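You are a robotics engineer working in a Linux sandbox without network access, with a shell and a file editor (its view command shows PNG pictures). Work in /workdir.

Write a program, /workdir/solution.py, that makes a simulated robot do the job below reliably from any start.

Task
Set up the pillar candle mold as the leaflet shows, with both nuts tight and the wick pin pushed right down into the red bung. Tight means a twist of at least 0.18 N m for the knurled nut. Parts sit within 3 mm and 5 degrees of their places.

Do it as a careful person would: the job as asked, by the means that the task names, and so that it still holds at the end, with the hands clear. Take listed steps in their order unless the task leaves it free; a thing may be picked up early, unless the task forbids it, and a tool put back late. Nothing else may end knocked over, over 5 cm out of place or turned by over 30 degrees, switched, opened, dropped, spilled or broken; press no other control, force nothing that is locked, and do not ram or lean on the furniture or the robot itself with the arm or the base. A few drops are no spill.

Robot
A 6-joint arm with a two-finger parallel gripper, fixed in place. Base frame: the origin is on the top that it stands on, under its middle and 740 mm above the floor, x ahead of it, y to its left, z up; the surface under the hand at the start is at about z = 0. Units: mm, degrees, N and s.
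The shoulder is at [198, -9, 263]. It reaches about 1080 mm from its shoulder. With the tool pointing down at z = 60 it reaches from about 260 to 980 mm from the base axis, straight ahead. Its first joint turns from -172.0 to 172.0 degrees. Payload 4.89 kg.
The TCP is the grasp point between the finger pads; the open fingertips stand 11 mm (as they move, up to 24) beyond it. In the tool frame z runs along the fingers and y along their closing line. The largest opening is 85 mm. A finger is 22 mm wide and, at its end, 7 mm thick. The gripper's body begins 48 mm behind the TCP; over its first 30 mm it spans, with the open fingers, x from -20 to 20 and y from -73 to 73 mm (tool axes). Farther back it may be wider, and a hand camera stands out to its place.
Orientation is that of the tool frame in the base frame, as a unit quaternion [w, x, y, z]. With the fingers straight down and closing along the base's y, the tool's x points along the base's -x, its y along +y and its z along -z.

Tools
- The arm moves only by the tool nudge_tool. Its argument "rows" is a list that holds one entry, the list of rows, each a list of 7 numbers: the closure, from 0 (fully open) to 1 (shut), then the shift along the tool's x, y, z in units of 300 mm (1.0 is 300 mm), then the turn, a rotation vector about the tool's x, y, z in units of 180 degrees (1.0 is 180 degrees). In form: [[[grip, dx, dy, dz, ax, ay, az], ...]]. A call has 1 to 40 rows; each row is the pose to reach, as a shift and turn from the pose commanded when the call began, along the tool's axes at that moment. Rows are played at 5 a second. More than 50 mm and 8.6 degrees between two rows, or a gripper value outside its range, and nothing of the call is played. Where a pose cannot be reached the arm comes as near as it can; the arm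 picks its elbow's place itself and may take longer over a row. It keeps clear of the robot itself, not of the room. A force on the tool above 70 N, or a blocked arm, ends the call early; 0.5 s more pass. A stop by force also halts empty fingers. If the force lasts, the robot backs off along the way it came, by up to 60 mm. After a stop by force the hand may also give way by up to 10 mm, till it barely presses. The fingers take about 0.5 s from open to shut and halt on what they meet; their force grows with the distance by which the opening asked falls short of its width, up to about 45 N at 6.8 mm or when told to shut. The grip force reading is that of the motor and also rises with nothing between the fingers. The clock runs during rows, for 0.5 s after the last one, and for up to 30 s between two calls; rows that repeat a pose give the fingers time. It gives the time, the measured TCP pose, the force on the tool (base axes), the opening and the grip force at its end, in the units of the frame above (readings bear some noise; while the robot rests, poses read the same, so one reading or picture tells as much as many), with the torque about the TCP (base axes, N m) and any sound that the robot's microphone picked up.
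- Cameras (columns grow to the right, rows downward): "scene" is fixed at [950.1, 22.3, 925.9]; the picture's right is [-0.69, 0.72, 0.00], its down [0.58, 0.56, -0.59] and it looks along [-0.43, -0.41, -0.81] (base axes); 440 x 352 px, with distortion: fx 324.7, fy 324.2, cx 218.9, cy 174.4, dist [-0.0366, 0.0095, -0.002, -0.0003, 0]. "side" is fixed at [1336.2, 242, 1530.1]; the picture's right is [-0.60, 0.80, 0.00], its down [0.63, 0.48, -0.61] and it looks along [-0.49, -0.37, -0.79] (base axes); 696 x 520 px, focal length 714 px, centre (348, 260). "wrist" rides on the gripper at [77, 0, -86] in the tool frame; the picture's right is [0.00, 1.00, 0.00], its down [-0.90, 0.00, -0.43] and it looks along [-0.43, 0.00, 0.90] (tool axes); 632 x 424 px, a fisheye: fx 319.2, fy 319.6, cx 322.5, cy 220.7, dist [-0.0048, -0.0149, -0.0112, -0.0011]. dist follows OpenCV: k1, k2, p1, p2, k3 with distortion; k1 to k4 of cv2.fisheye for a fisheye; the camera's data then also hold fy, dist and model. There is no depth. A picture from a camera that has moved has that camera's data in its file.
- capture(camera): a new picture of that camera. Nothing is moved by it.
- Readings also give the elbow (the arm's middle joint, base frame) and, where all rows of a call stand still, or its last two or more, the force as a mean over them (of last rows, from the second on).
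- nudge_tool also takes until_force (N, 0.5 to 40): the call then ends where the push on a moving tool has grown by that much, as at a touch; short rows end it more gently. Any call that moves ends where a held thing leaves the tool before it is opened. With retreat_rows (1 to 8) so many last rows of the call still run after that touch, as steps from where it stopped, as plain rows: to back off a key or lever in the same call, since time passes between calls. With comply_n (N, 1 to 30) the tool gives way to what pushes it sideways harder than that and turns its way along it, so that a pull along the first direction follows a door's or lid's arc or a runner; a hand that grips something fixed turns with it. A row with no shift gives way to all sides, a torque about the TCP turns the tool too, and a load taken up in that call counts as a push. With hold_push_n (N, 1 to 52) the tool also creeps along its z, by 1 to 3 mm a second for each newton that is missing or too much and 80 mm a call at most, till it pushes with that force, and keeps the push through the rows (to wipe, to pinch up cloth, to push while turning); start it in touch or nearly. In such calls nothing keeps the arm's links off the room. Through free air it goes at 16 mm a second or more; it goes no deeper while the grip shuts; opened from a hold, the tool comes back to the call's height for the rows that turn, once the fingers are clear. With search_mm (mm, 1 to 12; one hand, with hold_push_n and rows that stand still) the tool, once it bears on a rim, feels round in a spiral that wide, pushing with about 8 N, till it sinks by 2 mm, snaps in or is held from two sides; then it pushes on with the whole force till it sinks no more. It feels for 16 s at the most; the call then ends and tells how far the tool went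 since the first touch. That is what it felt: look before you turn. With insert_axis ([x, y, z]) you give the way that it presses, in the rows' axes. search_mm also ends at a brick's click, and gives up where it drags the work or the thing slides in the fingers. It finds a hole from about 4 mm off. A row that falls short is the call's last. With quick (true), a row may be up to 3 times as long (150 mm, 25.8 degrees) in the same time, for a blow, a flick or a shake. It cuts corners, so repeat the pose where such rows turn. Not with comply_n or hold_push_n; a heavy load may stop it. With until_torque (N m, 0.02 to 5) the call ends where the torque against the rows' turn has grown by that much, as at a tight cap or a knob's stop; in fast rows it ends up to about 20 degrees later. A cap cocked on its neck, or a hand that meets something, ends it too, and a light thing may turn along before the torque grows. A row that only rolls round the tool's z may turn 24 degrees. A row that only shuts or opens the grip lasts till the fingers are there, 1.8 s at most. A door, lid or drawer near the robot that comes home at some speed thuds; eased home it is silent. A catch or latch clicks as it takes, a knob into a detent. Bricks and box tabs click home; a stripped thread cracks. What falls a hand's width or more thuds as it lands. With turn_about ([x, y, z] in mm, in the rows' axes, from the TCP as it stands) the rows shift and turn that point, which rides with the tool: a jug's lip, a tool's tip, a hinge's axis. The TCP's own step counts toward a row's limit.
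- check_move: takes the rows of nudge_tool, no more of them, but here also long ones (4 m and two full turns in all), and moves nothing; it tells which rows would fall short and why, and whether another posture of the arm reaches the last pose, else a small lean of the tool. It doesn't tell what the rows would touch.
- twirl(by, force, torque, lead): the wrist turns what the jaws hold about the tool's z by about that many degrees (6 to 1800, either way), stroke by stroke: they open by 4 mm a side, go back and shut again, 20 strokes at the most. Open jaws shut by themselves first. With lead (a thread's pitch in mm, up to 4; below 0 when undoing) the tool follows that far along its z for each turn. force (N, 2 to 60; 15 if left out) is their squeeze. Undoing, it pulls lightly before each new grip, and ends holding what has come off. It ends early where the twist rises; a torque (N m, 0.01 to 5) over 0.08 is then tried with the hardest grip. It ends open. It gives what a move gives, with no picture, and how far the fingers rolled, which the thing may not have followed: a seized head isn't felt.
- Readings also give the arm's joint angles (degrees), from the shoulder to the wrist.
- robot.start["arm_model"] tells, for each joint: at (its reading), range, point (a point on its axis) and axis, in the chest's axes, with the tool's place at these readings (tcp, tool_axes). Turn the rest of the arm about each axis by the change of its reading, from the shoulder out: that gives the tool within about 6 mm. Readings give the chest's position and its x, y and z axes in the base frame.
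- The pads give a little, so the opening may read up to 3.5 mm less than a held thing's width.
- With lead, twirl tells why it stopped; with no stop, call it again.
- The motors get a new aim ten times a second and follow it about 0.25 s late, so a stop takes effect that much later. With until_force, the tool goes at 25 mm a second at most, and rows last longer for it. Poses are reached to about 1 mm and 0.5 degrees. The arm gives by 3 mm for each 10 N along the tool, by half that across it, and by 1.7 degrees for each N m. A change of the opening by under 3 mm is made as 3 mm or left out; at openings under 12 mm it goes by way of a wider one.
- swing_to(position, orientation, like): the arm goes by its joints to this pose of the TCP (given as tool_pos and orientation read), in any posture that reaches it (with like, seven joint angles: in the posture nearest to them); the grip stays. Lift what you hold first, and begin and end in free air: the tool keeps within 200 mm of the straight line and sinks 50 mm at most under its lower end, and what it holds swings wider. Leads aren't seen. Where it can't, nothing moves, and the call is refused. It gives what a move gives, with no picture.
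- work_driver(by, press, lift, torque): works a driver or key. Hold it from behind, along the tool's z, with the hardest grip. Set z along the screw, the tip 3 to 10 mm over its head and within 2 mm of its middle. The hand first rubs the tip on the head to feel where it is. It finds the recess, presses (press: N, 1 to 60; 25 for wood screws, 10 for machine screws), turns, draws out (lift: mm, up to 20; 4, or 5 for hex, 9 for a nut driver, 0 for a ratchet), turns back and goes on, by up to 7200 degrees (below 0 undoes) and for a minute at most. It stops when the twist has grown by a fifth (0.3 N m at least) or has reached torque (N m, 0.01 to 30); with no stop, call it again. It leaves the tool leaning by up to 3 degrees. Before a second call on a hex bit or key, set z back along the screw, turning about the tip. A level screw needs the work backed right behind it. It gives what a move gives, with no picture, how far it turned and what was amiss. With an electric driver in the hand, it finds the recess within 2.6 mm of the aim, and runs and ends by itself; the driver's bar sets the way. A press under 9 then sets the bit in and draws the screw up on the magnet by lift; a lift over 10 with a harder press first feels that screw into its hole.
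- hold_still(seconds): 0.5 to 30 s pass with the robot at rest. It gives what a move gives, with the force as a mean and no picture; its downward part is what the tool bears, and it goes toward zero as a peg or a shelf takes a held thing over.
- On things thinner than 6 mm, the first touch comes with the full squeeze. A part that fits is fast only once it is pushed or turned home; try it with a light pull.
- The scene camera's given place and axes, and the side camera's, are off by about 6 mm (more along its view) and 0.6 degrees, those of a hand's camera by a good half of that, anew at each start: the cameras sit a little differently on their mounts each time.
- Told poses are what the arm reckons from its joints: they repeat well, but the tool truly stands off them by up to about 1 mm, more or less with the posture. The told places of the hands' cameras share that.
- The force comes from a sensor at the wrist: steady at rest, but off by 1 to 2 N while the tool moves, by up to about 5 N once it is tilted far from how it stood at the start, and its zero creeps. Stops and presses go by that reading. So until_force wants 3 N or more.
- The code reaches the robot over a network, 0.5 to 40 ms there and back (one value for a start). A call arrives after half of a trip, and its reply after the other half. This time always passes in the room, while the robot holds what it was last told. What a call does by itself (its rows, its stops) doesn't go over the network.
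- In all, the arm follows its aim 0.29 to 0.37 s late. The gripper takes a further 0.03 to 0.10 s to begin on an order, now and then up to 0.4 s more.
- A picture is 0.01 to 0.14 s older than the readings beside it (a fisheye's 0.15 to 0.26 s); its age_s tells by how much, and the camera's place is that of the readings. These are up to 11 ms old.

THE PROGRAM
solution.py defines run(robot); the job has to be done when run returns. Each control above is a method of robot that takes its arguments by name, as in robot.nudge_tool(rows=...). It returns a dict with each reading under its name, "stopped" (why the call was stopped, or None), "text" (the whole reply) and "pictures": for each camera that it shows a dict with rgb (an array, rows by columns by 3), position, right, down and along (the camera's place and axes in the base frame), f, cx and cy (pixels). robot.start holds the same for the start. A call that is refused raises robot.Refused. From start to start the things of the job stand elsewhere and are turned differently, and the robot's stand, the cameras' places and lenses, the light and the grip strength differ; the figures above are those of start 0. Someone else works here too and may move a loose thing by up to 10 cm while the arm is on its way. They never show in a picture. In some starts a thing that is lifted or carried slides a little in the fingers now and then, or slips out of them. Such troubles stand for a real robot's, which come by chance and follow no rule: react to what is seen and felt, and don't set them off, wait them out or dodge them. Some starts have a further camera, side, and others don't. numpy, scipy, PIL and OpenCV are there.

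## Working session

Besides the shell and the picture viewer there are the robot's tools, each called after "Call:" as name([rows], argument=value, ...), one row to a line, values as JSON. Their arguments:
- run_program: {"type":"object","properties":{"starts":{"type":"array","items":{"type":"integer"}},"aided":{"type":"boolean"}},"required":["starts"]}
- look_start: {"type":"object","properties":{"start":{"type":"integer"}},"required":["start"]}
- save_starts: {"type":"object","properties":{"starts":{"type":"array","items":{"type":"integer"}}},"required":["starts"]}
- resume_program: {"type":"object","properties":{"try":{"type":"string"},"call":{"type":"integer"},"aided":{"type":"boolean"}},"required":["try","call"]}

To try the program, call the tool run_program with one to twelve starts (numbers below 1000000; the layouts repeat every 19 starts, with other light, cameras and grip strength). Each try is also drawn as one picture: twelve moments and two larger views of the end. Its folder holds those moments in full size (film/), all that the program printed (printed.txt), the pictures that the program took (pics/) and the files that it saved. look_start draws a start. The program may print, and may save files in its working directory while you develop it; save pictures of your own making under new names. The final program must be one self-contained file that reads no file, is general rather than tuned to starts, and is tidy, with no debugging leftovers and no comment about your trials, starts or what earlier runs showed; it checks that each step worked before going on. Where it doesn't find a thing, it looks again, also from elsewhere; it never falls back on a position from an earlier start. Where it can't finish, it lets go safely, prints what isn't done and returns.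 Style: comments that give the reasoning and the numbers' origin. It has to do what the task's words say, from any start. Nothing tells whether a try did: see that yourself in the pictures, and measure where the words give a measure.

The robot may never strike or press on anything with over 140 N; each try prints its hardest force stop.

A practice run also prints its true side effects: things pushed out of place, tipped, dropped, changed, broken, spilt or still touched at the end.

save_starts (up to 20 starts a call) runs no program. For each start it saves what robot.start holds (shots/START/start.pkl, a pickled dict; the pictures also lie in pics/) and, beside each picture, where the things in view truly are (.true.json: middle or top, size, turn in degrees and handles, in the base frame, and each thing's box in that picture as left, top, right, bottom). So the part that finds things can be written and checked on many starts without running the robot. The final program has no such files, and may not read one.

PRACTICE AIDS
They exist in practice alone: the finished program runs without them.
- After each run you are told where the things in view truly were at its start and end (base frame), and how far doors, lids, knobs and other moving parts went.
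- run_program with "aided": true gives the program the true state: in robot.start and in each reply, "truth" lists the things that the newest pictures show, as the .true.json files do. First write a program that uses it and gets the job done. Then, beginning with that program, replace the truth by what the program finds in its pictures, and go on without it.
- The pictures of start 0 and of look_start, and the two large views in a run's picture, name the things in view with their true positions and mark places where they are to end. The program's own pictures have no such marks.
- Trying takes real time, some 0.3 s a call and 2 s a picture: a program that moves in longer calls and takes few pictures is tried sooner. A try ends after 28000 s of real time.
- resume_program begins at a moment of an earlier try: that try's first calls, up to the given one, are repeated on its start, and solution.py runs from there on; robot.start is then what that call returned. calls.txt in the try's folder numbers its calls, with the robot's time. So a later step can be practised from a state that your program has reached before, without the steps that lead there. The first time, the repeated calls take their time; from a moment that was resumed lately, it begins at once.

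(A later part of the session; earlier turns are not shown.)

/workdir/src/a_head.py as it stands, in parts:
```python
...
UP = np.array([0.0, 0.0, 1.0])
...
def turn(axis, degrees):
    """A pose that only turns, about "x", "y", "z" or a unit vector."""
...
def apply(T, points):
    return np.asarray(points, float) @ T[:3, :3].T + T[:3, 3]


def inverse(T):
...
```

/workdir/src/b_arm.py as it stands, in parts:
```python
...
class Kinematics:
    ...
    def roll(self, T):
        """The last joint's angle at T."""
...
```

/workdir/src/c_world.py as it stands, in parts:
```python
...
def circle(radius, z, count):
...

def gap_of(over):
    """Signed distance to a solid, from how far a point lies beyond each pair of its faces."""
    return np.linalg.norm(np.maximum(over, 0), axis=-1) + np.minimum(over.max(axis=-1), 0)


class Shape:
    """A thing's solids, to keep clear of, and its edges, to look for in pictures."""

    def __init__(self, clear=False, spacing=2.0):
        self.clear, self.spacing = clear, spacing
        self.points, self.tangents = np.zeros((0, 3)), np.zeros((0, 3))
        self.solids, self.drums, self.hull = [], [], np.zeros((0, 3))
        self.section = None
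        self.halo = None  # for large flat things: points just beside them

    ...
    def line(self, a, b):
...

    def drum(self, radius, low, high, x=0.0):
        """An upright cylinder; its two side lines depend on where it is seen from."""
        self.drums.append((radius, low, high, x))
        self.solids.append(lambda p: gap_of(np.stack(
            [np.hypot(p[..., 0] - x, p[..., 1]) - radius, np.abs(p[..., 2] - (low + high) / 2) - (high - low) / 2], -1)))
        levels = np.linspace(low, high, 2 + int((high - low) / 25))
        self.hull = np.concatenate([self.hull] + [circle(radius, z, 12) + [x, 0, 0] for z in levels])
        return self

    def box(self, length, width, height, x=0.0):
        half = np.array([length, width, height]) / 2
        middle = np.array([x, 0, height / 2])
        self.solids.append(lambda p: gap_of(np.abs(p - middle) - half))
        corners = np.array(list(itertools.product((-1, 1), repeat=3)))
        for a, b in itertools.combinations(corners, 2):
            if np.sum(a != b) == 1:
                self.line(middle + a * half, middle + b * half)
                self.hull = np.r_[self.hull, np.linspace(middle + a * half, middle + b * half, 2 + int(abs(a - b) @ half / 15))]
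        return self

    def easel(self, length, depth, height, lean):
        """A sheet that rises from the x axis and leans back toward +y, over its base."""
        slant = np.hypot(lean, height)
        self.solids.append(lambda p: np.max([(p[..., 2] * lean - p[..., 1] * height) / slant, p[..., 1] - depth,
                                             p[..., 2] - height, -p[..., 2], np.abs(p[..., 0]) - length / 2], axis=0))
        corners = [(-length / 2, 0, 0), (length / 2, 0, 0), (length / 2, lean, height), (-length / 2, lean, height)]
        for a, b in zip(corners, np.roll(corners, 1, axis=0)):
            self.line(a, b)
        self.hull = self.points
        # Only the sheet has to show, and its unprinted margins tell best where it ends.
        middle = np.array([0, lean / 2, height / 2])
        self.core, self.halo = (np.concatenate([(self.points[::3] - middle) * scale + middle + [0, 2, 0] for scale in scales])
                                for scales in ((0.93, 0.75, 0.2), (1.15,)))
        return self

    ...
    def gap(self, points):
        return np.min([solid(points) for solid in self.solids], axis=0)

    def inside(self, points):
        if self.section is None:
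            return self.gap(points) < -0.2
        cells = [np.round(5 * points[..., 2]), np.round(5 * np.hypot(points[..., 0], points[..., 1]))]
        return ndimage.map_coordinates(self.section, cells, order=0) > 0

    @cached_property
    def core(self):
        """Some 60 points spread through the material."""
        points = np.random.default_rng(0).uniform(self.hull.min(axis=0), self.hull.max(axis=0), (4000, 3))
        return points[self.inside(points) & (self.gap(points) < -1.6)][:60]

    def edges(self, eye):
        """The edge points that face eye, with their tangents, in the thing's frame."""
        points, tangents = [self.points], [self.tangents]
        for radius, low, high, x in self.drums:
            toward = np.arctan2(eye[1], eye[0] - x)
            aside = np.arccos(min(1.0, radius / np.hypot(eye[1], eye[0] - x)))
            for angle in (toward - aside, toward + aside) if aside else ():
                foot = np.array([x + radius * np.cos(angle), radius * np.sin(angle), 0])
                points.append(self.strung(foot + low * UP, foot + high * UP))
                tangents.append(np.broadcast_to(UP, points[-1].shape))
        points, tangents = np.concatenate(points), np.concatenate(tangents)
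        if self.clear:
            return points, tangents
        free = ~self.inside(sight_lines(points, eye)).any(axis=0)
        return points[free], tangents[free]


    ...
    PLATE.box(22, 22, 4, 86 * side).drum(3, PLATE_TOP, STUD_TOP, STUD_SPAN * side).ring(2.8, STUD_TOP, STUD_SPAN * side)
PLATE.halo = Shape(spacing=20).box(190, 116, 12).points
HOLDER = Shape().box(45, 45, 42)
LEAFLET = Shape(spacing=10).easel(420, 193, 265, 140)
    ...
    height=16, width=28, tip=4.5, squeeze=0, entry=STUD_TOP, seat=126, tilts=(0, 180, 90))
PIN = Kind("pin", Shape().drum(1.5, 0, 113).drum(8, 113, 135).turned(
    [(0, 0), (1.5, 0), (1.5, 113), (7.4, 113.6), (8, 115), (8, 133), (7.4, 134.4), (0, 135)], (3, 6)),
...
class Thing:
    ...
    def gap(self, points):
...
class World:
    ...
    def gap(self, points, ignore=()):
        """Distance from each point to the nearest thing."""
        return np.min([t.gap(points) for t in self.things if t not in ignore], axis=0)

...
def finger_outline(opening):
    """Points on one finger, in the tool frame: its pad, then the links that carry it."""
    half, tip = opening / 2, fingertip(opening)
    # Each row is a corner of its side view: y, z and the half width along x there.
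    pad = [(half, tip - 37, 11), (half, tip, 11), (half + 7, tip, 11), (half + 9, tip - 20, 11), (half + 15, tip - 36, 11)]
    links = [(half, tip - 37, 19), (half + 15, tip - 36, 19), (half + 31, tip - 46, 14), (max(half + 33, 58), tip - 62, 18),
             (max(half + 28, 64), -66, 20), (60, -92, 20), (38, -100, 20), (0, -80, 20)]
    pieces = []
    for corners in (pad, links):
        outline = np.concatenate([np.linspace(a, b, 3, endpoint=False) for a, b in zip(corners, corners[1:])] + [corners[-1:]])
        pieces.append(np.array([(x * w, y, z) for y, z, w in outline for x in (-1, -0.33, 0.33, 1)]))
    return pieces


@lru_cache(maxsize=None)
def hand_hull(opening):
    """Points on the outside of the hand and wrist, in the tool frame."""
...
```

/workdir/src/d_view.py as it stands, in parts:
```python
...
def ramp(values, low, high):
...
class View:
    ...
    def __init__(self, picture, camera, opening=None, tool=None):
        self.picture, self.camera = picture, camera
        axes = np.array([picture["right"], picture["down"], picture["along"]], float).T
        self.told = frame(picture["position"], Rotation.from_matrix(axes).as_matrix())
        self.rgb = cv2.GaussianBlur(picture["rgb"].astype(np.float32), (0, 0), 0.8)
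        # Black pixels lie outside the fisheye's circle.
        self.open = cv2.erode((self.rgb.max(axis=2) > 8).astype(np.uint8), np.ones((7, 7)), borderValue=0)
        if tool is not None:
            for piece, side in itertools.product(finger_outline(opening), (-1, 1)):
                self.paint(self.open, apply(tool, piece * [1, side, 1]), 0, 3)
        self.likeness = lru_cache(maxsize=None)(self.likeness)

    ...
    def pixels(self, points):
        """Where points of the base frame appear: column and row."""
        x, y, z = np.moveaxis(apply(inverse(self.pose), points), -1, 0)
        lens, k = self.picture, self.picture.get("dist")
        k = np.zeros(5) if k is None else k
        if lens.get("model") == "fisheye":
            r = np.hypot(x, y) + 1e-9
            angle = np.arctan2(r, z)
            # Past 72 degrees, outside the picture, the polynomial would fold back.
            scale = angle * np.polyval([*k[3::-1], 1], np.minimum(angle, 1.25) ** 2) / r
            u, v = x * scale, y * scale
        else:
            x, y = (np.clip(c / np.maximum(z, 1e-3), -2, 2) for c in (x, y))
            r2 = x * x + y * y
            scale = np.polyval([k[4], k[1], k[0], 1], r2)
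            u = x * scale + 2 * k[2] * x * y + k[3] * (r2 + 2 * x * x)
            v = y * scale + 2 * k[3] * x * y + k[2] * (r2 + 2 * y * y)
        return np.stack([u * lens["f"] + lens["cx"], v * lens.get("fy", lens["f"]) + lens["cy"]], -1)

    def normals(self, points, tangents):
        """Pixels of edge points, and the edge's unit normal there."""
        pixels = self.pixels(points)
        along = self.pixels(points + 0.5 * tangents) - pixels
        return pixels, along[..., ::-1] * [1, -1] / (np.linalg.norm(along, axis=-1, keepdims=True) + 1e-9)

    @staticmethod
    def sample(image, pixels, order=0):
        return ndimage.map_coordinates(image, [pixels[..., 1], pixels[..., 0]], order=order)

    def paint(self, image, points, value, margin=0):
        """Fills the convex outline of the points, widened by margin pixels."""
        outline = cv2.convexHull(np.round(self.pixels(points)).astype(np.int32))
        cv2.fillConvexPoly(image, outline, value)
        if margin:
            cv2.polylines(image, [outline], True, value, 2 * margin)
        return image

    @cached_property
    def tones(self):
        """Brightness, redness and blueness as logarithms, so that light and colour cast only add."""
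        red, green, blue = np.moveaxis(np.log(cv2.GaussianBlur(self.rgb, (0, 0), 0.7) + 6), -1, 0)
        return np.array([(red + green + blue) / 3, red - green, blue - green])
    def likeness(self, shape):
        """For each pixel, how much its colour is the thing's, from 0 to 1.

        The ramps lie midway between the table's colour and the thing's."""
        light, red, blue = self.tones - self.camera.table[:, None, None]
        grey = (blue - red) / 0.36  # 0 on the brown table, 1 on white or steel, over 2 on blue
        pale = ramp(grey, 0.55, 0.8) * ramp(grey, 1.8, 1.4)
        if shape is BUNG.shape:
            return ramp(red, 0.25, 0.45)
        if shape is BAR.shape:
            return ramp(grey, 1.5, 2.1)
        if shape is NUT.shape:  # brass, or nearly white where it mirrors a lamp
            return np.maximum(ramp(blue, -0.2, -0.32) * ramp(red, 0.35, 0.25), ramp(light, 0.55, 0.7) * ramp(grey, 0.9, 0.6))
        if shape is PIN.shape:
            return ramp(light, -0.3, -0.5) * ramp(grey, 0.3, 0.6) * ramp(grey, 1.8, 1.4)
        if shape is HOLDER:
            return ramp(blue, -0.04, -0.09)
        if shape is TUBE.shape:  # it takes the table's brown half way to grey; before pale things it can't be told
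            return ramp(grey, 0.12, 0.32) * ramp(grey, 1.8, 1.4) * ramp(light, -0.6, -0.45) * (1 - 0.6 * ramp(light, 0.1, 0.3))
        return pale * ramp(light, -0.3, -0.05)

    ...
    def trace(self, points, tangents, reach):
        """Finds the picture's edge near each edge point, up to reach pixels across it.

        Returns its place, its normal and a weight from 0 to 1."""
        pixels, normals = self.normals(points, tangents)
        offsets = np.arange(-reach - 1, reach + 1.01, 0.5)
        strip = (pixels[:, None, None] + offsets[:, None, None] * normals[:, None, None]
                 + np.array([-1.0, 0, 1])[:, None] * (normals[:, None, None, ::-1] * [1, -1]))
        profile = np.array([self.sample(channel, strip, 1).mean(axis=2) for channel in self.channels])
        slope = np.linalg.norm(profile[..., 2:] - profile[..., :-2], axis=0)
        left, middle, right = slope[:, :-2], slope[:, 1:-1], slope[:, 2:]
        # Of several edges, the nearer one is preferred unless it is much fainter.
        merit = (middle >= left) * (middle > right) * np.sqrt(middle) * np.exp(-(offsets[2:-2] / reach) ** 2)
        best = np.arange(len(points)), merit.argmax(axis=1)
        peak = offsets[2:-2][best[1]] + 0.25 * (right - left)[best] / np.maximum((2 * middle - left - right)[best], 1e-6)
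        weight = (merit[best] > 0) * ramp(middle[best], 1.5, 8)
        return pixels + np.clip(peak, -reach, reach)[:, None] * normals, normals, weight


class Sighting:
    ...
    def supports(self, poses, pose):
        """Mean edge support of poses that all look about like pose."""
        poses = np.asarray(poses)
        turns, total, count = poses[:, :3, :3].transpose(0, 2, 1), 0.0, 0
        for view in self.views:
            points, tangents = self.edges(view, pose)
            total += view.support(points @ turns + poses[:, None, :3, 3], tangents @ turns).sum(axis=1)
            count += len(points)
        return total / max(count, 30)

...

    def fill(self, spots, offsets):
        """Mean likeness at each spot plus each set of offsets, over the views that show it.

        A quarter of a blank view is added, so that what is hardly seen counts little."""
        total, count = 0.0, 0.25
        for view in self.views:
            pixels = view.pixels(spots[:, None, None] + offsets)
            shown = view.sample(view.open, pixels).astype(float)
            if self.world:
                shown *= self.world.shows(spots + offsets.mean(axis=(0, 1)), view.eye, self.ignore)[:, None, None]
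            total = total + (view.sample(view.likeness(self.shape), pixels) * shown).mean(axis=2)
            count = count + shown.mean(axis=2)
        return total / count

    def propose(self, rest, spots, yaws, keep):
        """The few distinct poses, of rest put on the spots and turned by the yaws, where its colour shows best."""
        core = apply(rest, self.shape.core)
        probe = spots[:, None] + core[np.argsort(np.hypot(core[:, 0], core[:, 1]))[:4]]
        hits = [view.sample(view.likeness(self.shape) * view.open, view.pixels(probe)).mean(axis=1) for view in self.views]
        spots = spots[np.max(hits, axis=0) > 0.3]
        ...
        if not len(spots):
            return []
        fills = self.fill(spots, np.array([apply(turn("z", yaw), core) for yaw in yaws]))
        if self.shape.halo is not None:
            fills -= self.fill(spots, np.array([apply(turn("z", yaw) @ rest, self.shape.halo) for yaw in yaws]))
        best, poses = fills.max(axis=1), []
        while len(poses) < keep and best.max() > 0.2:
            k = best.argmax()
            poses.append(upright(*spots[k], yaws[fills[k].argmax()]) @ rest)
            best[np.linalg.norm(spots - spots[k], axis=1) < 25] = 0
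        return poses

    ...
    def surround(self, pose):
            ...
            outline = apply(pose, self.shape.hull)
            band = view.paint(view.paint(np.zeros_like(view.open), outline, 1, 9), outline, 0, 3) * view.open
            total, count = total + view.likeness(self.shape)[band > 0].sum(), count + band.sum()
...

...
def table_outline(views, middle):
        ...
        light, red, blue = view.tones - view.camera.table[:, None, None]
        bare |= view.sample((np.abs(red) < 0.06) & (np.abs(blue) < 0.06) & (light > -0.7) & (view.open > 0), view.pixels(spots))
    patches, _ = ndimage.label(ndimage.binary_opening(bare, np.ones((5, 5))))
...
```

View /workdir/tmp/a.png

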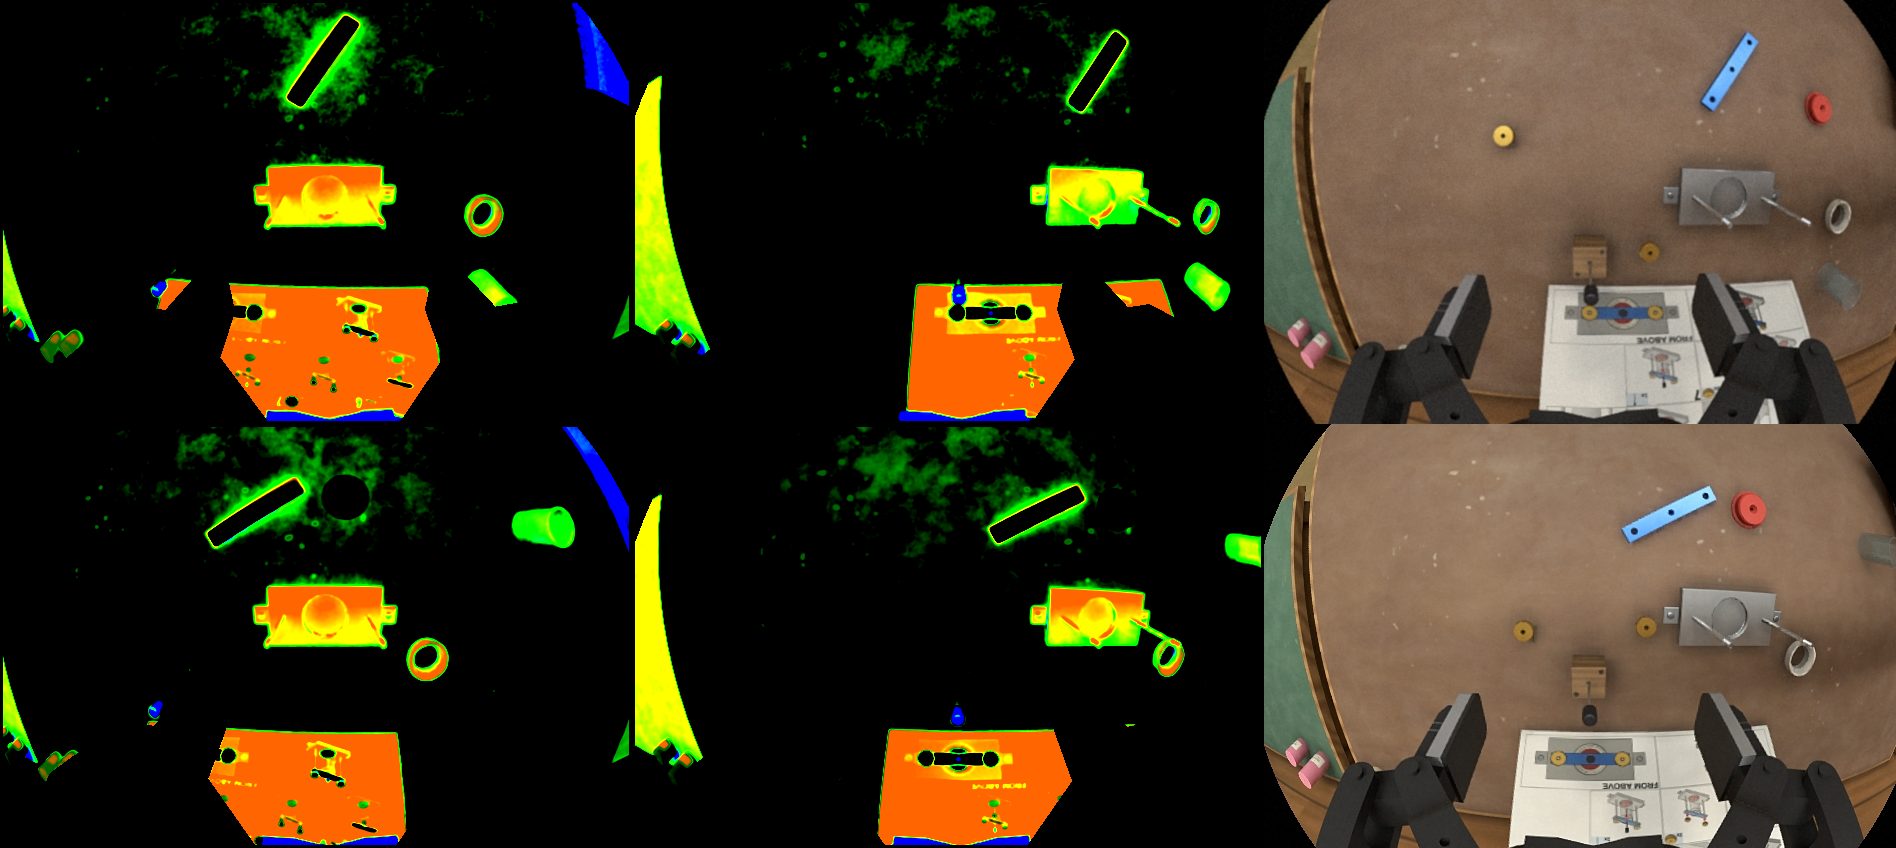

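```bash
cd /workdir && python3 - <<'E'
s=open('src/c_world.py').read()
old=s[s.index('def gap_of'):s.index('class Shape')]
new='''def gap_of(*overs):
    """Signed distance to a solid, from how far a point lies beyond each pair of its faces."""
    return np.sqrt(sum(np.maximum(over, 0) ** 2 for over in overs)) + np.minimum(reduce(np.maximum, overs), 0)


'''
s=s.replace(old,new)
old=s[s.index('    def drum(self'):s.index('        levels =')]
new='''    def drum(self, radius, low, high, x=0.0, sides=True):
        """An upright cylinder; its two side lines depend on where it is seen from."""
        if sides:
            self.drums.append((radius, low, high, x))
        self.solids.append(lambda u, v, z: gap_of(np.sqrt((u - x) ** 2 + v * v) - radius, np.maximum(low - z, z - high)))
'''
s=s.replace(old,new)
s=s.replace("self.solids.append(lambda p: gap_of(np.abs(p - middle) - half))","self.solids.append(lambda u, v, z: gap_of(abs(u - x) - half[0], abs(v) - half[1], abs(z - half[2]) - half[2]))")
old=s[s.index('        self.solids.append(lambda p: np.max([(p[..., 2] * lean'):s.index('        corners = [(-length')]
s=s.replace(old,"        self.solids.append(lambda u, v, z: gap_of(abs(u) - length / 2, np.maximum(-z, z - height),\n                                                  np.maximum(v - depth, (z * lean - v * height) / slant)))\n")
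s=s.replace("return np.min([solid(points) for solid in self.solids], axis=0)","x, y, z = np.ascontiguousarray(np.moveaxis(points, -1, 0))\n        return reduce(np.minimum, (solid(x, y, z) for solid in self.solids))")
s=s.replace("return np.min([t.gap(points) for t in self.things if t not in ignore], axis=0)","return reduce(np.minimum, (t.gap(points) for t in self.things if t not in ignore))")
s=s.replace("PLATE.halo = Shape(spacing=20).box(190, 116, 12).points\n","")
s=s.replace("self.halo = None  # for large flat things: points just beside them","self.halo = None")
s=s.replace('''    def edges(self, eye):''','''    def beside(self, rest):
        """Points just beside the thing when it rests so."""
        if self.halo is not None:
            return apply(rest, self.halo)
        core, spokes = apply(rest, self.core), circle(1, 0, 16)
        corners = core[(core @ spokes.T).argmax(axis=0)]
        ring = corners * [1, 1, 0] + 20 * spokes + core[:, 2].mean() * UP
        return np.r_[ring, (ring + np.roll(ring, 1, axis=0)) / 2]

    def edges(self, eye):''')
s=s.replace("Shape().drum(1.5, 0, 113)","Shape(spacing=1.5).drum(1.5, 0, 113, sides=False)")
old=s[s.index('    links = ['):s.index('    pieces = []')]
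new='''    links = [(half, tip - 37, 11), (half + 15, tip - 36, 11), (half + 31, tip - 46, 14), (max(half + 33, 58), tip - 62, 18),
             (max(half + 28, 64), -66, 20), (60, -92, 20), (38, -100, 20), (8, -82, 20), (half + 4, tip - 52, 19)]
'''
s=s.replace(old,new)
open('src/c_world.py','w').write(s)
s=open('src/a_head.py').read()
s=s.replace("lru_cache\n","lru_cache, reduce\n").replace("    return np.asarray(points, float) @ T[:3, :3].T + T[:3, 3]","    points = np.asarray(points, float)\n    return (points.reshape(-1, 3) @ T[:3, :3].T + T[:3, 3]).reshape(points.shape)")
open('src/a_head.py','w').write(s)
s=open('src/d_view.py').read()
s=s.replace("                self.paint(self.open, apply(tool, piece * [1, side, 1]), 0, 3)\n","                self.paint(self.open, apply(tool, piece * [1, side, 1]), 0, 2)\n            self.paint(self.open, apply(tool, np.r_[circle(38, -78, 24), circle(38, -90, 24)]), 0, 4)\n")
s=s.replace("pale = ramp(grey, 0.55, 0.8)","pale = ramp(grey, 0.45, 0.7)")
s=s.replace('''            points, tangents = self.edges(view, pose)
            total +=''','''            points, tangents = (part[::3 if len(poses) > 1 else 1] for part in self.edges(view, pose))
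            total +=''').replace("return total / max(count, 30)","return total / max(count, 15)")
s=s.replace('''    def fill(self, spots''','''    @cached_property
    def telling(self):
        """For each view, the pixels whose colour tells something: not those of known things of the same colour."""
        masks = []
        for view in self.views:
            masks.append(view.open.copy())
            for thing in self.world.things if self.world else ():
                if thing not in self.ignore:
                    for solid in thing.shape.blocks:
                        area = view.paint(np.zeros_like(view.open), apply(thing.pose, solid), 1, 2) & view.open
                        if area.any() and cv2.mean(view.likeness(self.shape), area)[0] > 0.2:
                            masks[-1][area > 0] = 0
        return masks

    def fill(self, spots''')
s=s.replace('''        for view in self.views:
            pixels = view.pixels(spots[:, None, None] + offsets)
            shown = view.sample(view.open, pixels).astype(float)''','''        for view, telling in zip(self.views, self.telling):
            pixels = view.pixels(spots[:, None, None] + offsets)
            shown = view.sample(telling, pixels).astype(float)''')
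s=s.replace("hits = [view.sample(view.likeness(self.shape) * view.open, view.pixels(probe)).mean(axis=1) for view in self.views]","hits = [view.sample(view.likeness(self.shape) * telling, view.pixels(probe)).mean(axis=1)\n                for view, telling in zip(self.views, self.telling)]")
old=s[s.index("        fills = self.fill(spots, np"):s.index("        best, poses = fills")]
new='''        inner, outer = (self.fill(spots, np.array([apply(turn("z", yaw), points) for yaw in yaws]))
                        for points in (core, self.shape.beside(rest)))
        fills = inner - outer
'''
s=s.replace(old,new).replace("axis=1) < 25] = 0","axis=1) < 28] = 0").replace("best.max() > 0.2","best.max() > 0.12")
s=s.replace('''        for view in self.views:
            outline = apply(pose, self.shape.hull)''','''        for view, telling in zip(self.views, self.telling):
            outline = apply(pose, self.shape.hull)''').replace("outline, 0, 3) * view.open","outline, 0, 3) * telling")
old=s[s.index("    @staticmethod\n    def sample"):s.index("    def paint")]
new='''    @staticmethod
    def sample(image, pixels):
        """The image's values at the pixels; 0 outside it."""
        places = pixels.reshape(-1, 2).astype(np.float32)
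        # remap takes maps of at most 32767 columns, so they are folded into rows.
        folded = np.resize(places, (len(places) // 1024 + 1, 1024, 2)) if len(places) else np.zeros((1, 1, 2), np.float32)
        return cv2.remap(image, folded, None, cv2.INTER_LINEAR).ravel()[:len(places)].reshape(pixels.shape[:-1])

'''
s=s.replace(old,new).replace("self.sample(channel, strip, 1)","self.sample(channel, strip)")
s=s.replace("bare |= view.sample((np.abs(red) < 0.06) & (np.abs(blue) < 0.06) & (light > -0.7) & (view.open > 0), view.pixels(spots))","bare |= view.sample(view.open * (np.maximum(abs(red), abs(blue)) < 0.06) * (light > -0.7), view.pixels(spots)) > 0")
s=s.replace("scale = angle * np.polyval([*k[3::-1], 1], np.minimum(angle, 1.25) ** 2) / r","a2 = np.minimum(angle, 1.25) ** 2\n            scale = angle * (1 + a2 * (k[0] + a2 * (k[1] + a2 * (k[2] + a2 * k[3])))) / r").replace("r = np.hypot(x, y) + 1e-9","r = np.sqrt(x * x + y * y) + 1e-9").replace("scale = np.polyval([k[4], k[1], k[0], 1], r2)","scale = 1 + r2 * (k[0] + r2 * (k[1] + r2 * k[4]))")
s=s.replace("x, y, z = np.moveaxis(apply(inverse(self.pose), points), -1, 0)","x, y, z = np.ascontiguousarray(np.moveaxis(apply(inverse(self.pose), points), -1, 0), np.float32)")
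s=s.replace("k = np.zeros(5) if k is None else k","k = [0.0] * 5 if k is None else [float(value) for value in k]")
open('src/d_view.py','w').write(s)
s=open('src/c_world.py').read()
s=s.replace("self.solids, self.drums, self.hull = [], [], np.zeros((0, 3))","self.solids, self.blocks, self.drums = [], [], []  # distance functions, points on each solid, round sides")
s=s.replace("self.hull = np.concatenate([self.hull] + [circle(radius, z, 12) + [x, 0, 0] for z in levels])","self.blocks.append(np.concatenate([circle(radius, z, 12) + [x, 0, 0] for z in levels]))")
old=s[s.index("        corners = np.array(list(itertools.product((-1, 1)"):s.index("    def easel")]
new='''        corners = middle + half * np.array(list(itertools.product((-1, 1), repeat=3)))
        sides = [(a, b) for a, b in itertools.combinations(corners, 2) if np.sum(a != b) == 1]
        for a, b in sides:
            self.line(a, b)
        self.blocks.append(np.concatenate([np.linspace(a, b, 2 + int(np.linalg.norm(b - a) / 20)) for a, b in sides]))
        return self

'''
s=s.replace(old,new).replace("        self.hull = self.points\n","        self.blocks.append(np.r_[self.points, [(x, depth, 0) for x in (-length / 2, length / 2)]])\n")
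s=s.replace('''    @cached_property
    def core(self):''','''    @cached_property
    def hull(self):
        return np.concatenate(self.blocks)

    @cached_property
    def core(self):''')
open('src/c_world.py','w').write(s)
E
sed -i 's/(NAMES.get(t\[.name.\]) is k\]/&/' tmp/det2.py; python3 tmp/det2.py | sed 's/ |bung[^|]*//; s/ |bar[^|]*//'
```

```text
  0 L q0.76/0.00 0.4 2.0 -0.5 |pin q0.59/0.20 -0.9 -0.1 H q0.36/0.00 3.0 -0.1 0.0|bar q0.82/0.42 1.6 -0.6 -0.2 |collar q0.82/0.00 -0.5 0.0 |nut q0.83/0.16 -1.5 0.7 |nut q0.41/0.16 -0.6 0.4 |tube q0.52/0.02 -0.8 0.4 7s
 20 L q0.69/0.00 -1.0 4.6 0.2 |pin q0.66/0.18 1.6 0.0 H q0.44/0.00 -0.1 -0.0 0.3|bar q0.87/0.37 -1.4 -0.7 0.0 |collar q0.76/0.03 3.9 0.6 |nut q0.81/0.14 2.0 0.5 |nut q0.78/0.14 2.3 0.5 |tube q0.51/0.03 2.4 -0.6 7s
 40 L q0.75/0.00 0.1 1.7 -0.2 |pin q0.65/0.03 0.2 0.9 H q0.37/0.00 1.8 -1.1 0.2|bar q0.88/0.37 1.9 0.8 0.4 |collar q0.76/0.03 2.8 1.3 |nut q0.80/0.08 -0.3 1.2 |nut q0.53/0.08 -0.2 0.8 |tube q0.51/0.02 1.1 1.4 7s
 60 L q0.74/0.00 1.3 2.8 -0.2 |pin q0.63/0.02 -1.6 -0.0 H q0.33/0.00 3.4 -0.5 0.3|bar q0.88/0.38 -2.3 0.4 -0.4 |collar q0.87/0.05 -1.1 0.2 |nut q0.74/0.18 -1.6 1.1 |nut q0.72/0.18 -2.4 0.9 |tube q0.59/0.03 -2.0 0.4 8s
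 80 L q0.67/0.00 -3.4 3.6 -0.2 |pin q0.57/0.18 1.3 1.5 H q0.51/0.00 0.5 1.1 0.8|bar q0.56/0.24 0.6 -0.3 -0.3 |collar q0.82/0.02 0.2 1.7 |nut q0.80/0.15 1.1 0.8 |nut q0.67/0.15 -0.1 2.0 |tube q0.57/0.03 0.2 0.8 7s
100 L q0.71/0.00 1.3 3.1 0.1 |pin q0.64/0.22 -0.7 -0.8 H q0.39/0.00 2.5 0.7 0.5|bar q0.84/0.41 -1.1 1.1 -0.3 |collar q0.65/0.03 1.7 -0.4 |nut q0.81/0.08 -1.2 -0.5 |nut q0.75/0.08 -0.6 -0.5 |tube q0.47/0.02 -0.4 -0.0 7s
120 L q0.70/0.00 -1.4 4.4 -0.3 |pin q0.67/0.10 0.6 2.5 H q0.40/0.00 0.9 2.2 0.4|bar q0.86/0.40 -0.9 -1.2 -0.4 |collar q0.88/0.01 0.2 1.0 |nut q0.70/0.00 1.3 0.9 |nut q0.68/0.00 1.3 1.6 |tube q0.47/0.03 0.2 1.8 5s
140 L q0.68/0.00 0.7 2.4 -0.1 |pin q0.58/0.09 -0.6 -0.3 H q0.35/0.00 2.5 1.1 1.7|bar q0.87/0.47 1.1 -0.9 -0.4 |collar q0.73/0.00 0.2 1.0 |nut q0.73/0.10 -0.6 0.1 |nut q0.64/0.10 -1.1 -0.1 |tube q0.43/0.04 1.1 0.1 6s
160 L q0.77/0.00 2.0 1.6 0.1 |pin q0.58/0.33 -0.9 0.5 H q0.42/0.00 3.0 -0.5 0.4|bar q0.84/0.38 0.6 -1.3 0.3 |collar q0.70/0.02 1.5 1.3 |nut q0.80/0.08 -1.6 1.3 |nut q0.73/0.08 -1.0 1.1 |tube q0.51/0.04 -0.5 0.7 6s
180 L q0.64/0.00 0.9 2.5 0.2 |pin q0.60/0.12 -0.0 0.3 H q0.39/0.00 1.8 -0.4 0.4|bar q0.88/0.40 0.7 -1.6 -0.1 |collar q0.81/0.09 1.4 0.6 |nut q0.79/0.15 0.3 1.2 |nut q0.77/0.15 -0.6 1.2 |tube q0.53/0.02 0.6 0.0 7s
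200 L q0.71/0.00 -3.2 3.7 -0.4 |pin q0.71/0.11 0.1 1.0 H q0.44/0.00 1.4 0.4 0.1|bar q0.87/0.34 -0.5 -0.8 0.2 |collar q0.85/0.01 0.4 0.9 |nut q0.83/0.00 0.1 0.3 |nut q0.77/0.00 0.4 0.6 |tube q0.63/0.05 -1.0 1.1 6s
220 L q0.72/0.00 0.3 2.7 0.0 |pin q0.63/0.33 0.1 0.3 H q0.38/0.00 1.9 -0.4 0.5|bar q0.86/0.40 0.4 -1.1 0.0 |collar q0.76/0.02 0.0 2.1 |nut q0.75/0.12 0.0 0.6 |nut q0.62/0.12 -0.5 0.2 |tube q0.46/0.02 0.5 1.3 6s
240 L q0.74/0.00 -0.0 4.6 -0.2 |pin q0.57/0.10 -0.2 -1.3 H q0.35/0.00 2.1 1.3 0.6|bar q0.86/0.45 -0.5 -0.7 0.2 |collar q0.79/0.02 1.1 -0.8 |nut q0.77/0.11 -0.9 -0.3 |nut q0.69/0.11 -0.6 -0.9 |tube q0.51/0.07 0.8 -0.8 7s
260 L q0.76/0.00 1.5 3.0 -0.4 |pin q0.67/0.28 0.6 -1.5 H q0.37/0.00 3.5 0.3 0.3|bar q0.84/0.36 -0.8 1.6 0.3 |collar q0.56/0.02 0.6 -1.7 |nut q0.79/0.11 -0.4 -1.6 |nut q0.72/0.11 -0.5 -1.9 |tube q0.41/0.02 1.2 -1.9 7s
280 L q0.65/0.00 -1.7 1.6 -0.1 |pin q0.65/0.18 -2.3 1.4 H q0.36/0.00 -1.0 -0.7 0.4|bar q0.85/0.41 -2.1 -1.0 -0.1 |collar q0.71/0.02 -2.8 0.1 |nut q0.74/0.00 -1.5 0.9 |nut q0.43/0.00 -2.5 1.1 |tube q0.40/0.03 -1.8 0.9 6s
300 L q0.68/0.00 -1.7 2.8 -0.4 |pin q0.63/0.21 0.7 -0.3 H q0.43/0.00 1.4 0.2 0.2|bar q0.89/0.47 1.1 0.1 0.1 |collar q0.76/0.04 1.7 0.2 |nut q0.85/0.17 0.5 -0.1 |nut q0.78/0.17 0.5 -0.1 |tube q0.54/0.07 1.8 0.4 7s
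320 L q0.77/0.00 -0.8 3.0 0.3 |pin q0.63/0.28 -1.2 2.2 H q0.42/0.00 -0.5 0.3 0.0|bar q0.86/0.37 -0.7 -0.1 -0.4 |collar q0.84/0.00 -0.9 1.3 |nut q0.62/0.00 -0.4 0.7 |nut q0.51/0.00 -1.5 1.2 |tube q0.49/0.05 -1.3 2.0 6s
340 L q0.63/0.00 -0.5 3.3 -0.0 |pin q0.55/0.14 1.0 -0.4 H q0.31/0.00 1.1 0.1 0.5|bar q0.86/0.44 1.0 0.4 -0.4 |collar q0.82/0.01 1.3 -0.4 |nut q0.78/0.10 0.8 -0.1 |nut q0.69/0.10 0.0 1.0 |tube q0.37/0.02 0.8 -0.6 6s
360 L q0.69/0.00 -0.4 3.7 0.3 |pin q0.69/0.30 -0.3 2.0 H q0.43/0.00 0.3 0.6 -0.1|bar q0.82/0.37 -0.4 0.8 -0.4 |collar q0.74/0.04 -1.0 1.8 |nut q0.75/0.00 -0.5 0.5 |nut q0.73/0.00 -0.4 0.7 |tube q0.50/0.10 -0.8 0.6 5s
```

```bash
cd /workdir && ls && wc -l src/*.py dev/*.py tmp/*.py && cat src/a_head.py src/b_arm.py
```

```text
dev
pics
runs
shots
solution.py
src
start0
tmp
   84 src/a_head.py
  186 src/b_arm.py
  252 src/c_world.py
  328 src/d_view.py
  348 src/e_job.py
   39 dev/collect.py
    9 dev/data.py
   56 dev/geo.py
   42 dev/lib0.py
   17 dev/load.py
    8 dev/mont.py
   63 dev/truth_eyes.py
   26 tmp/cal.py
   25 tmp/det.py
   23 tmp/det2.py
   13 tmp/v1.py
   39 tmp/v2.py
   14 tmp/v3.py
   23 tmp/v4.py
 1595 total
import itertools
from dataclasses import dataclass
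from functools import cached_property, lru_cache, reduce

import cv2
import numpy as np
from scipy import ndimage
from scipy.optimize import least_squares
from scipy.spatial.transform import Rotation

UP = np.array([0.0, 0.0, 1.0])


class Trouble(Exception):
    """A step cannot be finished; the message says what is amiss."""


# ---------------------------------------------------------------- frames

def frame(position=(0, 0, 0), rotation=None):
    """A 4 x 4 pose."""
    T = np.eye(4)
    T[:len(position), 3] = position
    if rotation is not None:
        T[:3, :3] = rotation
    return T


def turn(axis, degrees):
    """A pose that only turns, about "x", "y", "z" or a unit vector."""
    axis = np.eye(3)["xyz".index(axis)] if isinstance(axis, str) else np.asarray(axis, float)
    return frame(rotation=cv2.Rodrigues(axis * np.radians(degrees))[0])


def upright(x, y, z=0.0, yaw=0.0):
    return frame((x, y, z)) @ turn("z", yaw)


def hanging(position, yaw, pitch=0.0):
    """Tool pose with the fingers down and the camera's side toward yaw.

    A positive pitch swings the fingertips toward the camera's side."""
    return frame(position) @ turn("z", yaw) @ turn("x", 180) @ turn("y", pitch)


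def shifted(T, dx=0.0, dy=0.0, dz=0.0):
    return frame((dx, dy, dz)) @ T


def at_height(T, z):
    return shifted(T, dz=z - T[2, 3])


def apply(T, points):
    points = np.asarray(points, float)
    return (points.reshape(-1, 3) @ T[:3, :3].T + T[:3, 3]).reshape(points.shape)


def inverse(T):
    return frame(-T[:3, :3].T @ T[:3, 3], T[:3, :3].T)


def rotvec(T):
    return Rotation.from_matrix(T[:3, :3]).as_rotvec(degrees=True)


def yaw_of(T):
    return np.degrees(np.arctan2(T[1, 0], T[0, 0]))


def lean_of(T):
    """Angle between a pose's z and the vertical."""
    return np.degrees(np.arccos(np.clip(T[2, 2], -1, 1)))


def wrap(degrees):
    return (degrees + 180.0) % 360.0 - 180.0


def distance(A, B):
    """Level distance between two poses."""
    return float(np.hypot(*(A[:2, 3] - B[:2, 3])))


# ---------------------------------------------------------------- the arm

MAX_OPENING = 85.0


def fingertip(opening):
    """How far the fingertips stand beyond the TCP.

    The fingers swing on 57 mm links: 11 mm when open, 24 mm when shut."""
    return np.sqrt(57.0 ** 2 - (opening / 2 - 5.3) ** 2) - 32.5


class Kinematics:
    """Reach checks with the joint axes that the robot tells at the start."""

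    def __init__(self, start):
        model = start["arm_model"]
        chest = frame(start["chest position"], np.array(start["chest axes"], float).T)
        self.used = [i for i, axis in enumerate(model["axis"]) if np.any(axis)]
        self.home = np.array(model["at"], float)[self.used]
        self.range = np.array(model["range"], float)[self.used]
        self.points = apply(chest, np.array(model["point"])[self.used])
        axes = np.array(model["axis"], float)[self.used] @ chest[:3, :3].T
        self.axes = axes / np.linalg.norm(axes, axis=1, keepdims=True)
        self.tool = measured_pose(start)
        self.foot = self.points[0, :2]

    def forward(self, joints):
        """The tool's pose, and a point and a direction for each joint."""
        T, points, axes = np.eye(4), [], []
        for point, axis, angle in zip(self.points, self.axes, joints - self.home):
            points.append(apply(T, point))
            axes.append(T[:3, :3] @ axis)
            R = turn(axis, angle)
            R[:3, 3] = point - R[:3, :3] @ point
            T = T @ R
        return T @ self.tool, np.array(points), np.array(axes)

    def bearing(self, T):
        return np.degrees(np.arctan2(T[1, 3] - self.foot[1], T[0, 3] - self.foot[0]))

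    def nearest(self, T):
        """Joint angles for T in the starting posture, and whether they get there."""
        joints = self.home.copy()
        swing = wrap(self.bearing(T) - self.bearing(self.tool))
        joints[0] += swing
        joints[-1] += swing - yaw_of(T) + yaw_of(self.tool)
        for _ in range(30):
            now, points, axes = self.forward(joints)
            # A turn of one radian counts as 300 mm, about the wrist's length.
            error = np.r_[T[:3, 3] - now[:3, 3], 300 * np.radians(rotvec(T @ inverse(now)))]
            if np.abs(error).max() < 0.2:
                break
            J = np.c_[np.cross(axes, now[:3, 3] - points), 300 * axes].T
            step = np.degrees(np.linalg.solve(J.T @ J + 20 * np.eye(6), J.T @ error))
            joints += step * min(1.0, 20 / np.abs(step).max())
        joints[-1] = wrap(joints[-1])
        return joints, np.abs(error).max() < 0.2

    def roll(self, T):
        """The last joint's angle at T."""
        return self.nearest(T)[0][-1]

    def reaches(self, T):
        joints, there = self.nearest(T)
        # The elbow keeps 14 degrees off full stretch, where small steps get jerky.
        low, high = self.range[:, 0] + [3, 3, 12, 3, 3, 6], self.range[:, 1] - [3, 3, 3, 3, 3, 6]
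        return there and bool(np.all((joints > low) & (joints < high)))


def measured_pose(reading):
    w, x, y, z = reading["orientation"]
    return frame(reading["tool_pos"], Rotation.from_quat([x, y, z, w]).as_matrix())


class Arm:
    """Moves to poses in the base frame.

    Rows are relative to the commanded pose, which is not reported, so it is
    tracked here. The measured pose scatters round it by about 0.6 mm and only
    stands in for it after calls that moved the tool by themselves."""

    def __init__(self, robot):
        self.robot = robot
        self.kinematics = Kinematics(robot.start)
        self.reading = robot.start
        self.pose = measured_pose(robot.start)
        self.exact = False
        self.opening = min(robot.start["grip_width"], MAX_OPENING)

    @property
    def measured(self):
        return measured_pose(self.reading)

    @property
    def width(self):
        return self.reading["grip_width"]

    @property
    def force(self):
        return np.array(self.reading.get("mean force", self.reading["ft_force"]), float)

    @property
    def joints(self):
        return np.array(self.reading["joint angles"], float)[self.kinematics.used]

    def adopt(self, reading):
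        self.reading, self.pose, self.exact = reading, measured_pose(reading), False

    def play(self, poses, **options):
        """Runs through the poses; returns why it was stopped, or None."""
        for first in range(0, len(poses), 40):
            part, begin = poses[first:first + 40], self.pose
            steps = [inverse(begin) @ T for T in part]
            rows = [[float(v) for v in (1 - self.opening / MAX_OPENING, *S[:3, 3] / 300, *rotvec(S) / 180)]
                    for S in steps]
            self.reading = self.robot.nudge_tool(rows=[rows], **options)
            stopped, miss = self.reading["stopped"], inverse(part[-1]) @ self.measured
            way = part[-1][:3, 3] - begin[:3, 3]
            if stopped and "row's line" in stopped and np.linalg.norm(way) > 0:
                gone = (self.measured[:3, 3] - begin[:3, 3]) @ way / (way @ way)
                self.pose = shifted(begin, *(gone * way))
            elif (stopped or "hold_push_n" in options
                  or np.linalg.norm(miss[:3, 3]) > 3 or np.linalg.norm(rotvec(miss)) > 1.5):
                self.adopt(self.reading)
            else:
                self.pose = part[-1]
            if stopped:
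                return stopped
        return None

    def path(self, goal, step=40.0, begin=None):
        """Poses along the straight line to goal, eased at both ends.

        The turn about the vertical goes the way that the last joint's range allows."""
        begin = self.pose if begin is None else begin
        spin = wrap(yaw_of(goal) - yaw_of(begin))
        swing = wrap(self.kinematics.bearing(goal) - self.kinematics.bearing(begin))
        spin += 360 * round((self.kinematics.roll(begin) + swing - spin - self.kinematics.roll(goal)) / 360)
        way = goal[:3, 3] - begin[:3, 3]
        tilt = rotvec(inverse(turn("z", spin) @ begin) @ goal)
        # Easing makes the middle rows 1.5 times the mean; a row may turn 8.6 degrees.
        count = int(np.ceil(1.5 * max(np.linalg.norm(way) / step, (abs(spin) + np.linalg.norm(tilt)) / 8.3, 0.1)))
        poses = []
        for u in np.arange(1, count + 1) / count:
            u = u * u * (3 - 2 * u)
            T = turn("z", spin * u) @ begin @ frame(rotation=Rotation.from_rotvec(tilt * u, degrees=True).as_matrix())
            T[:3, 3] = begin[:3, 3] + way * u
            poses.append(T)
        return poses

    def move(self, goal, step=40.0, rest=0):
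        """A move through free air, with rest rows of standing still at its end."""
        return self.play(self.path(goal, step) + [goal] * rest)

    def settle(self):
        """In free air: makes the commanded pose exactly known again, by an absolute move."""
        if not self.exact:
            x, y, z, w = (float(v) for v in Rotation.from_matrix(self.pose[:3, :3]).as_quat())
            self.reading = self.robot.swing_to(position=[float(v) for v in self.pose[:3, 3]],
                                               orientation=[w, x, y, z], like=self.reading["joint angles"])
            self.exact = True

    def feel(self, z, force=4.0, step=2.0):
        """Goes straight down toward height z; true when something was met first."""
        goal, depth = at_height(self.pose, z), self.pose[2, 3] - z
        count = max(1, int(np.ceil(abs(depth) / step)))
        poses = [shifted(goal, dz=depth * (1 - k / count)) for k in range(1, count + 1)]
        return self.play(poses, until_force=force) is not None

    def push(self, force, rows=6, **options):
        """Presses straight down with a steady force."""
        down = [float(v) for v in -self.pose[2, :3]]
        return self.play([self.pose] * rows, hold_push_n=force, insert_axis=down, **options)

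    def grip(self, opening):
        self.opening = float(np.clip(opening, 0, MAX_OPENING))
        self.play([self.pose] * 2)

    def twirl(self, degrees, torque, lead):
        """Turns the nut between the jaws; returns the angle rolled and the reason for a stop."""
        self.adopt(self.robot.twirl(by=degrees, force=20, torque=torque, lead=lead))
        self.opening = min(self.width, MAX_OPENING)
        return self.reading.get("fingers rolled", 0.0), self.reading["stopped"]
```

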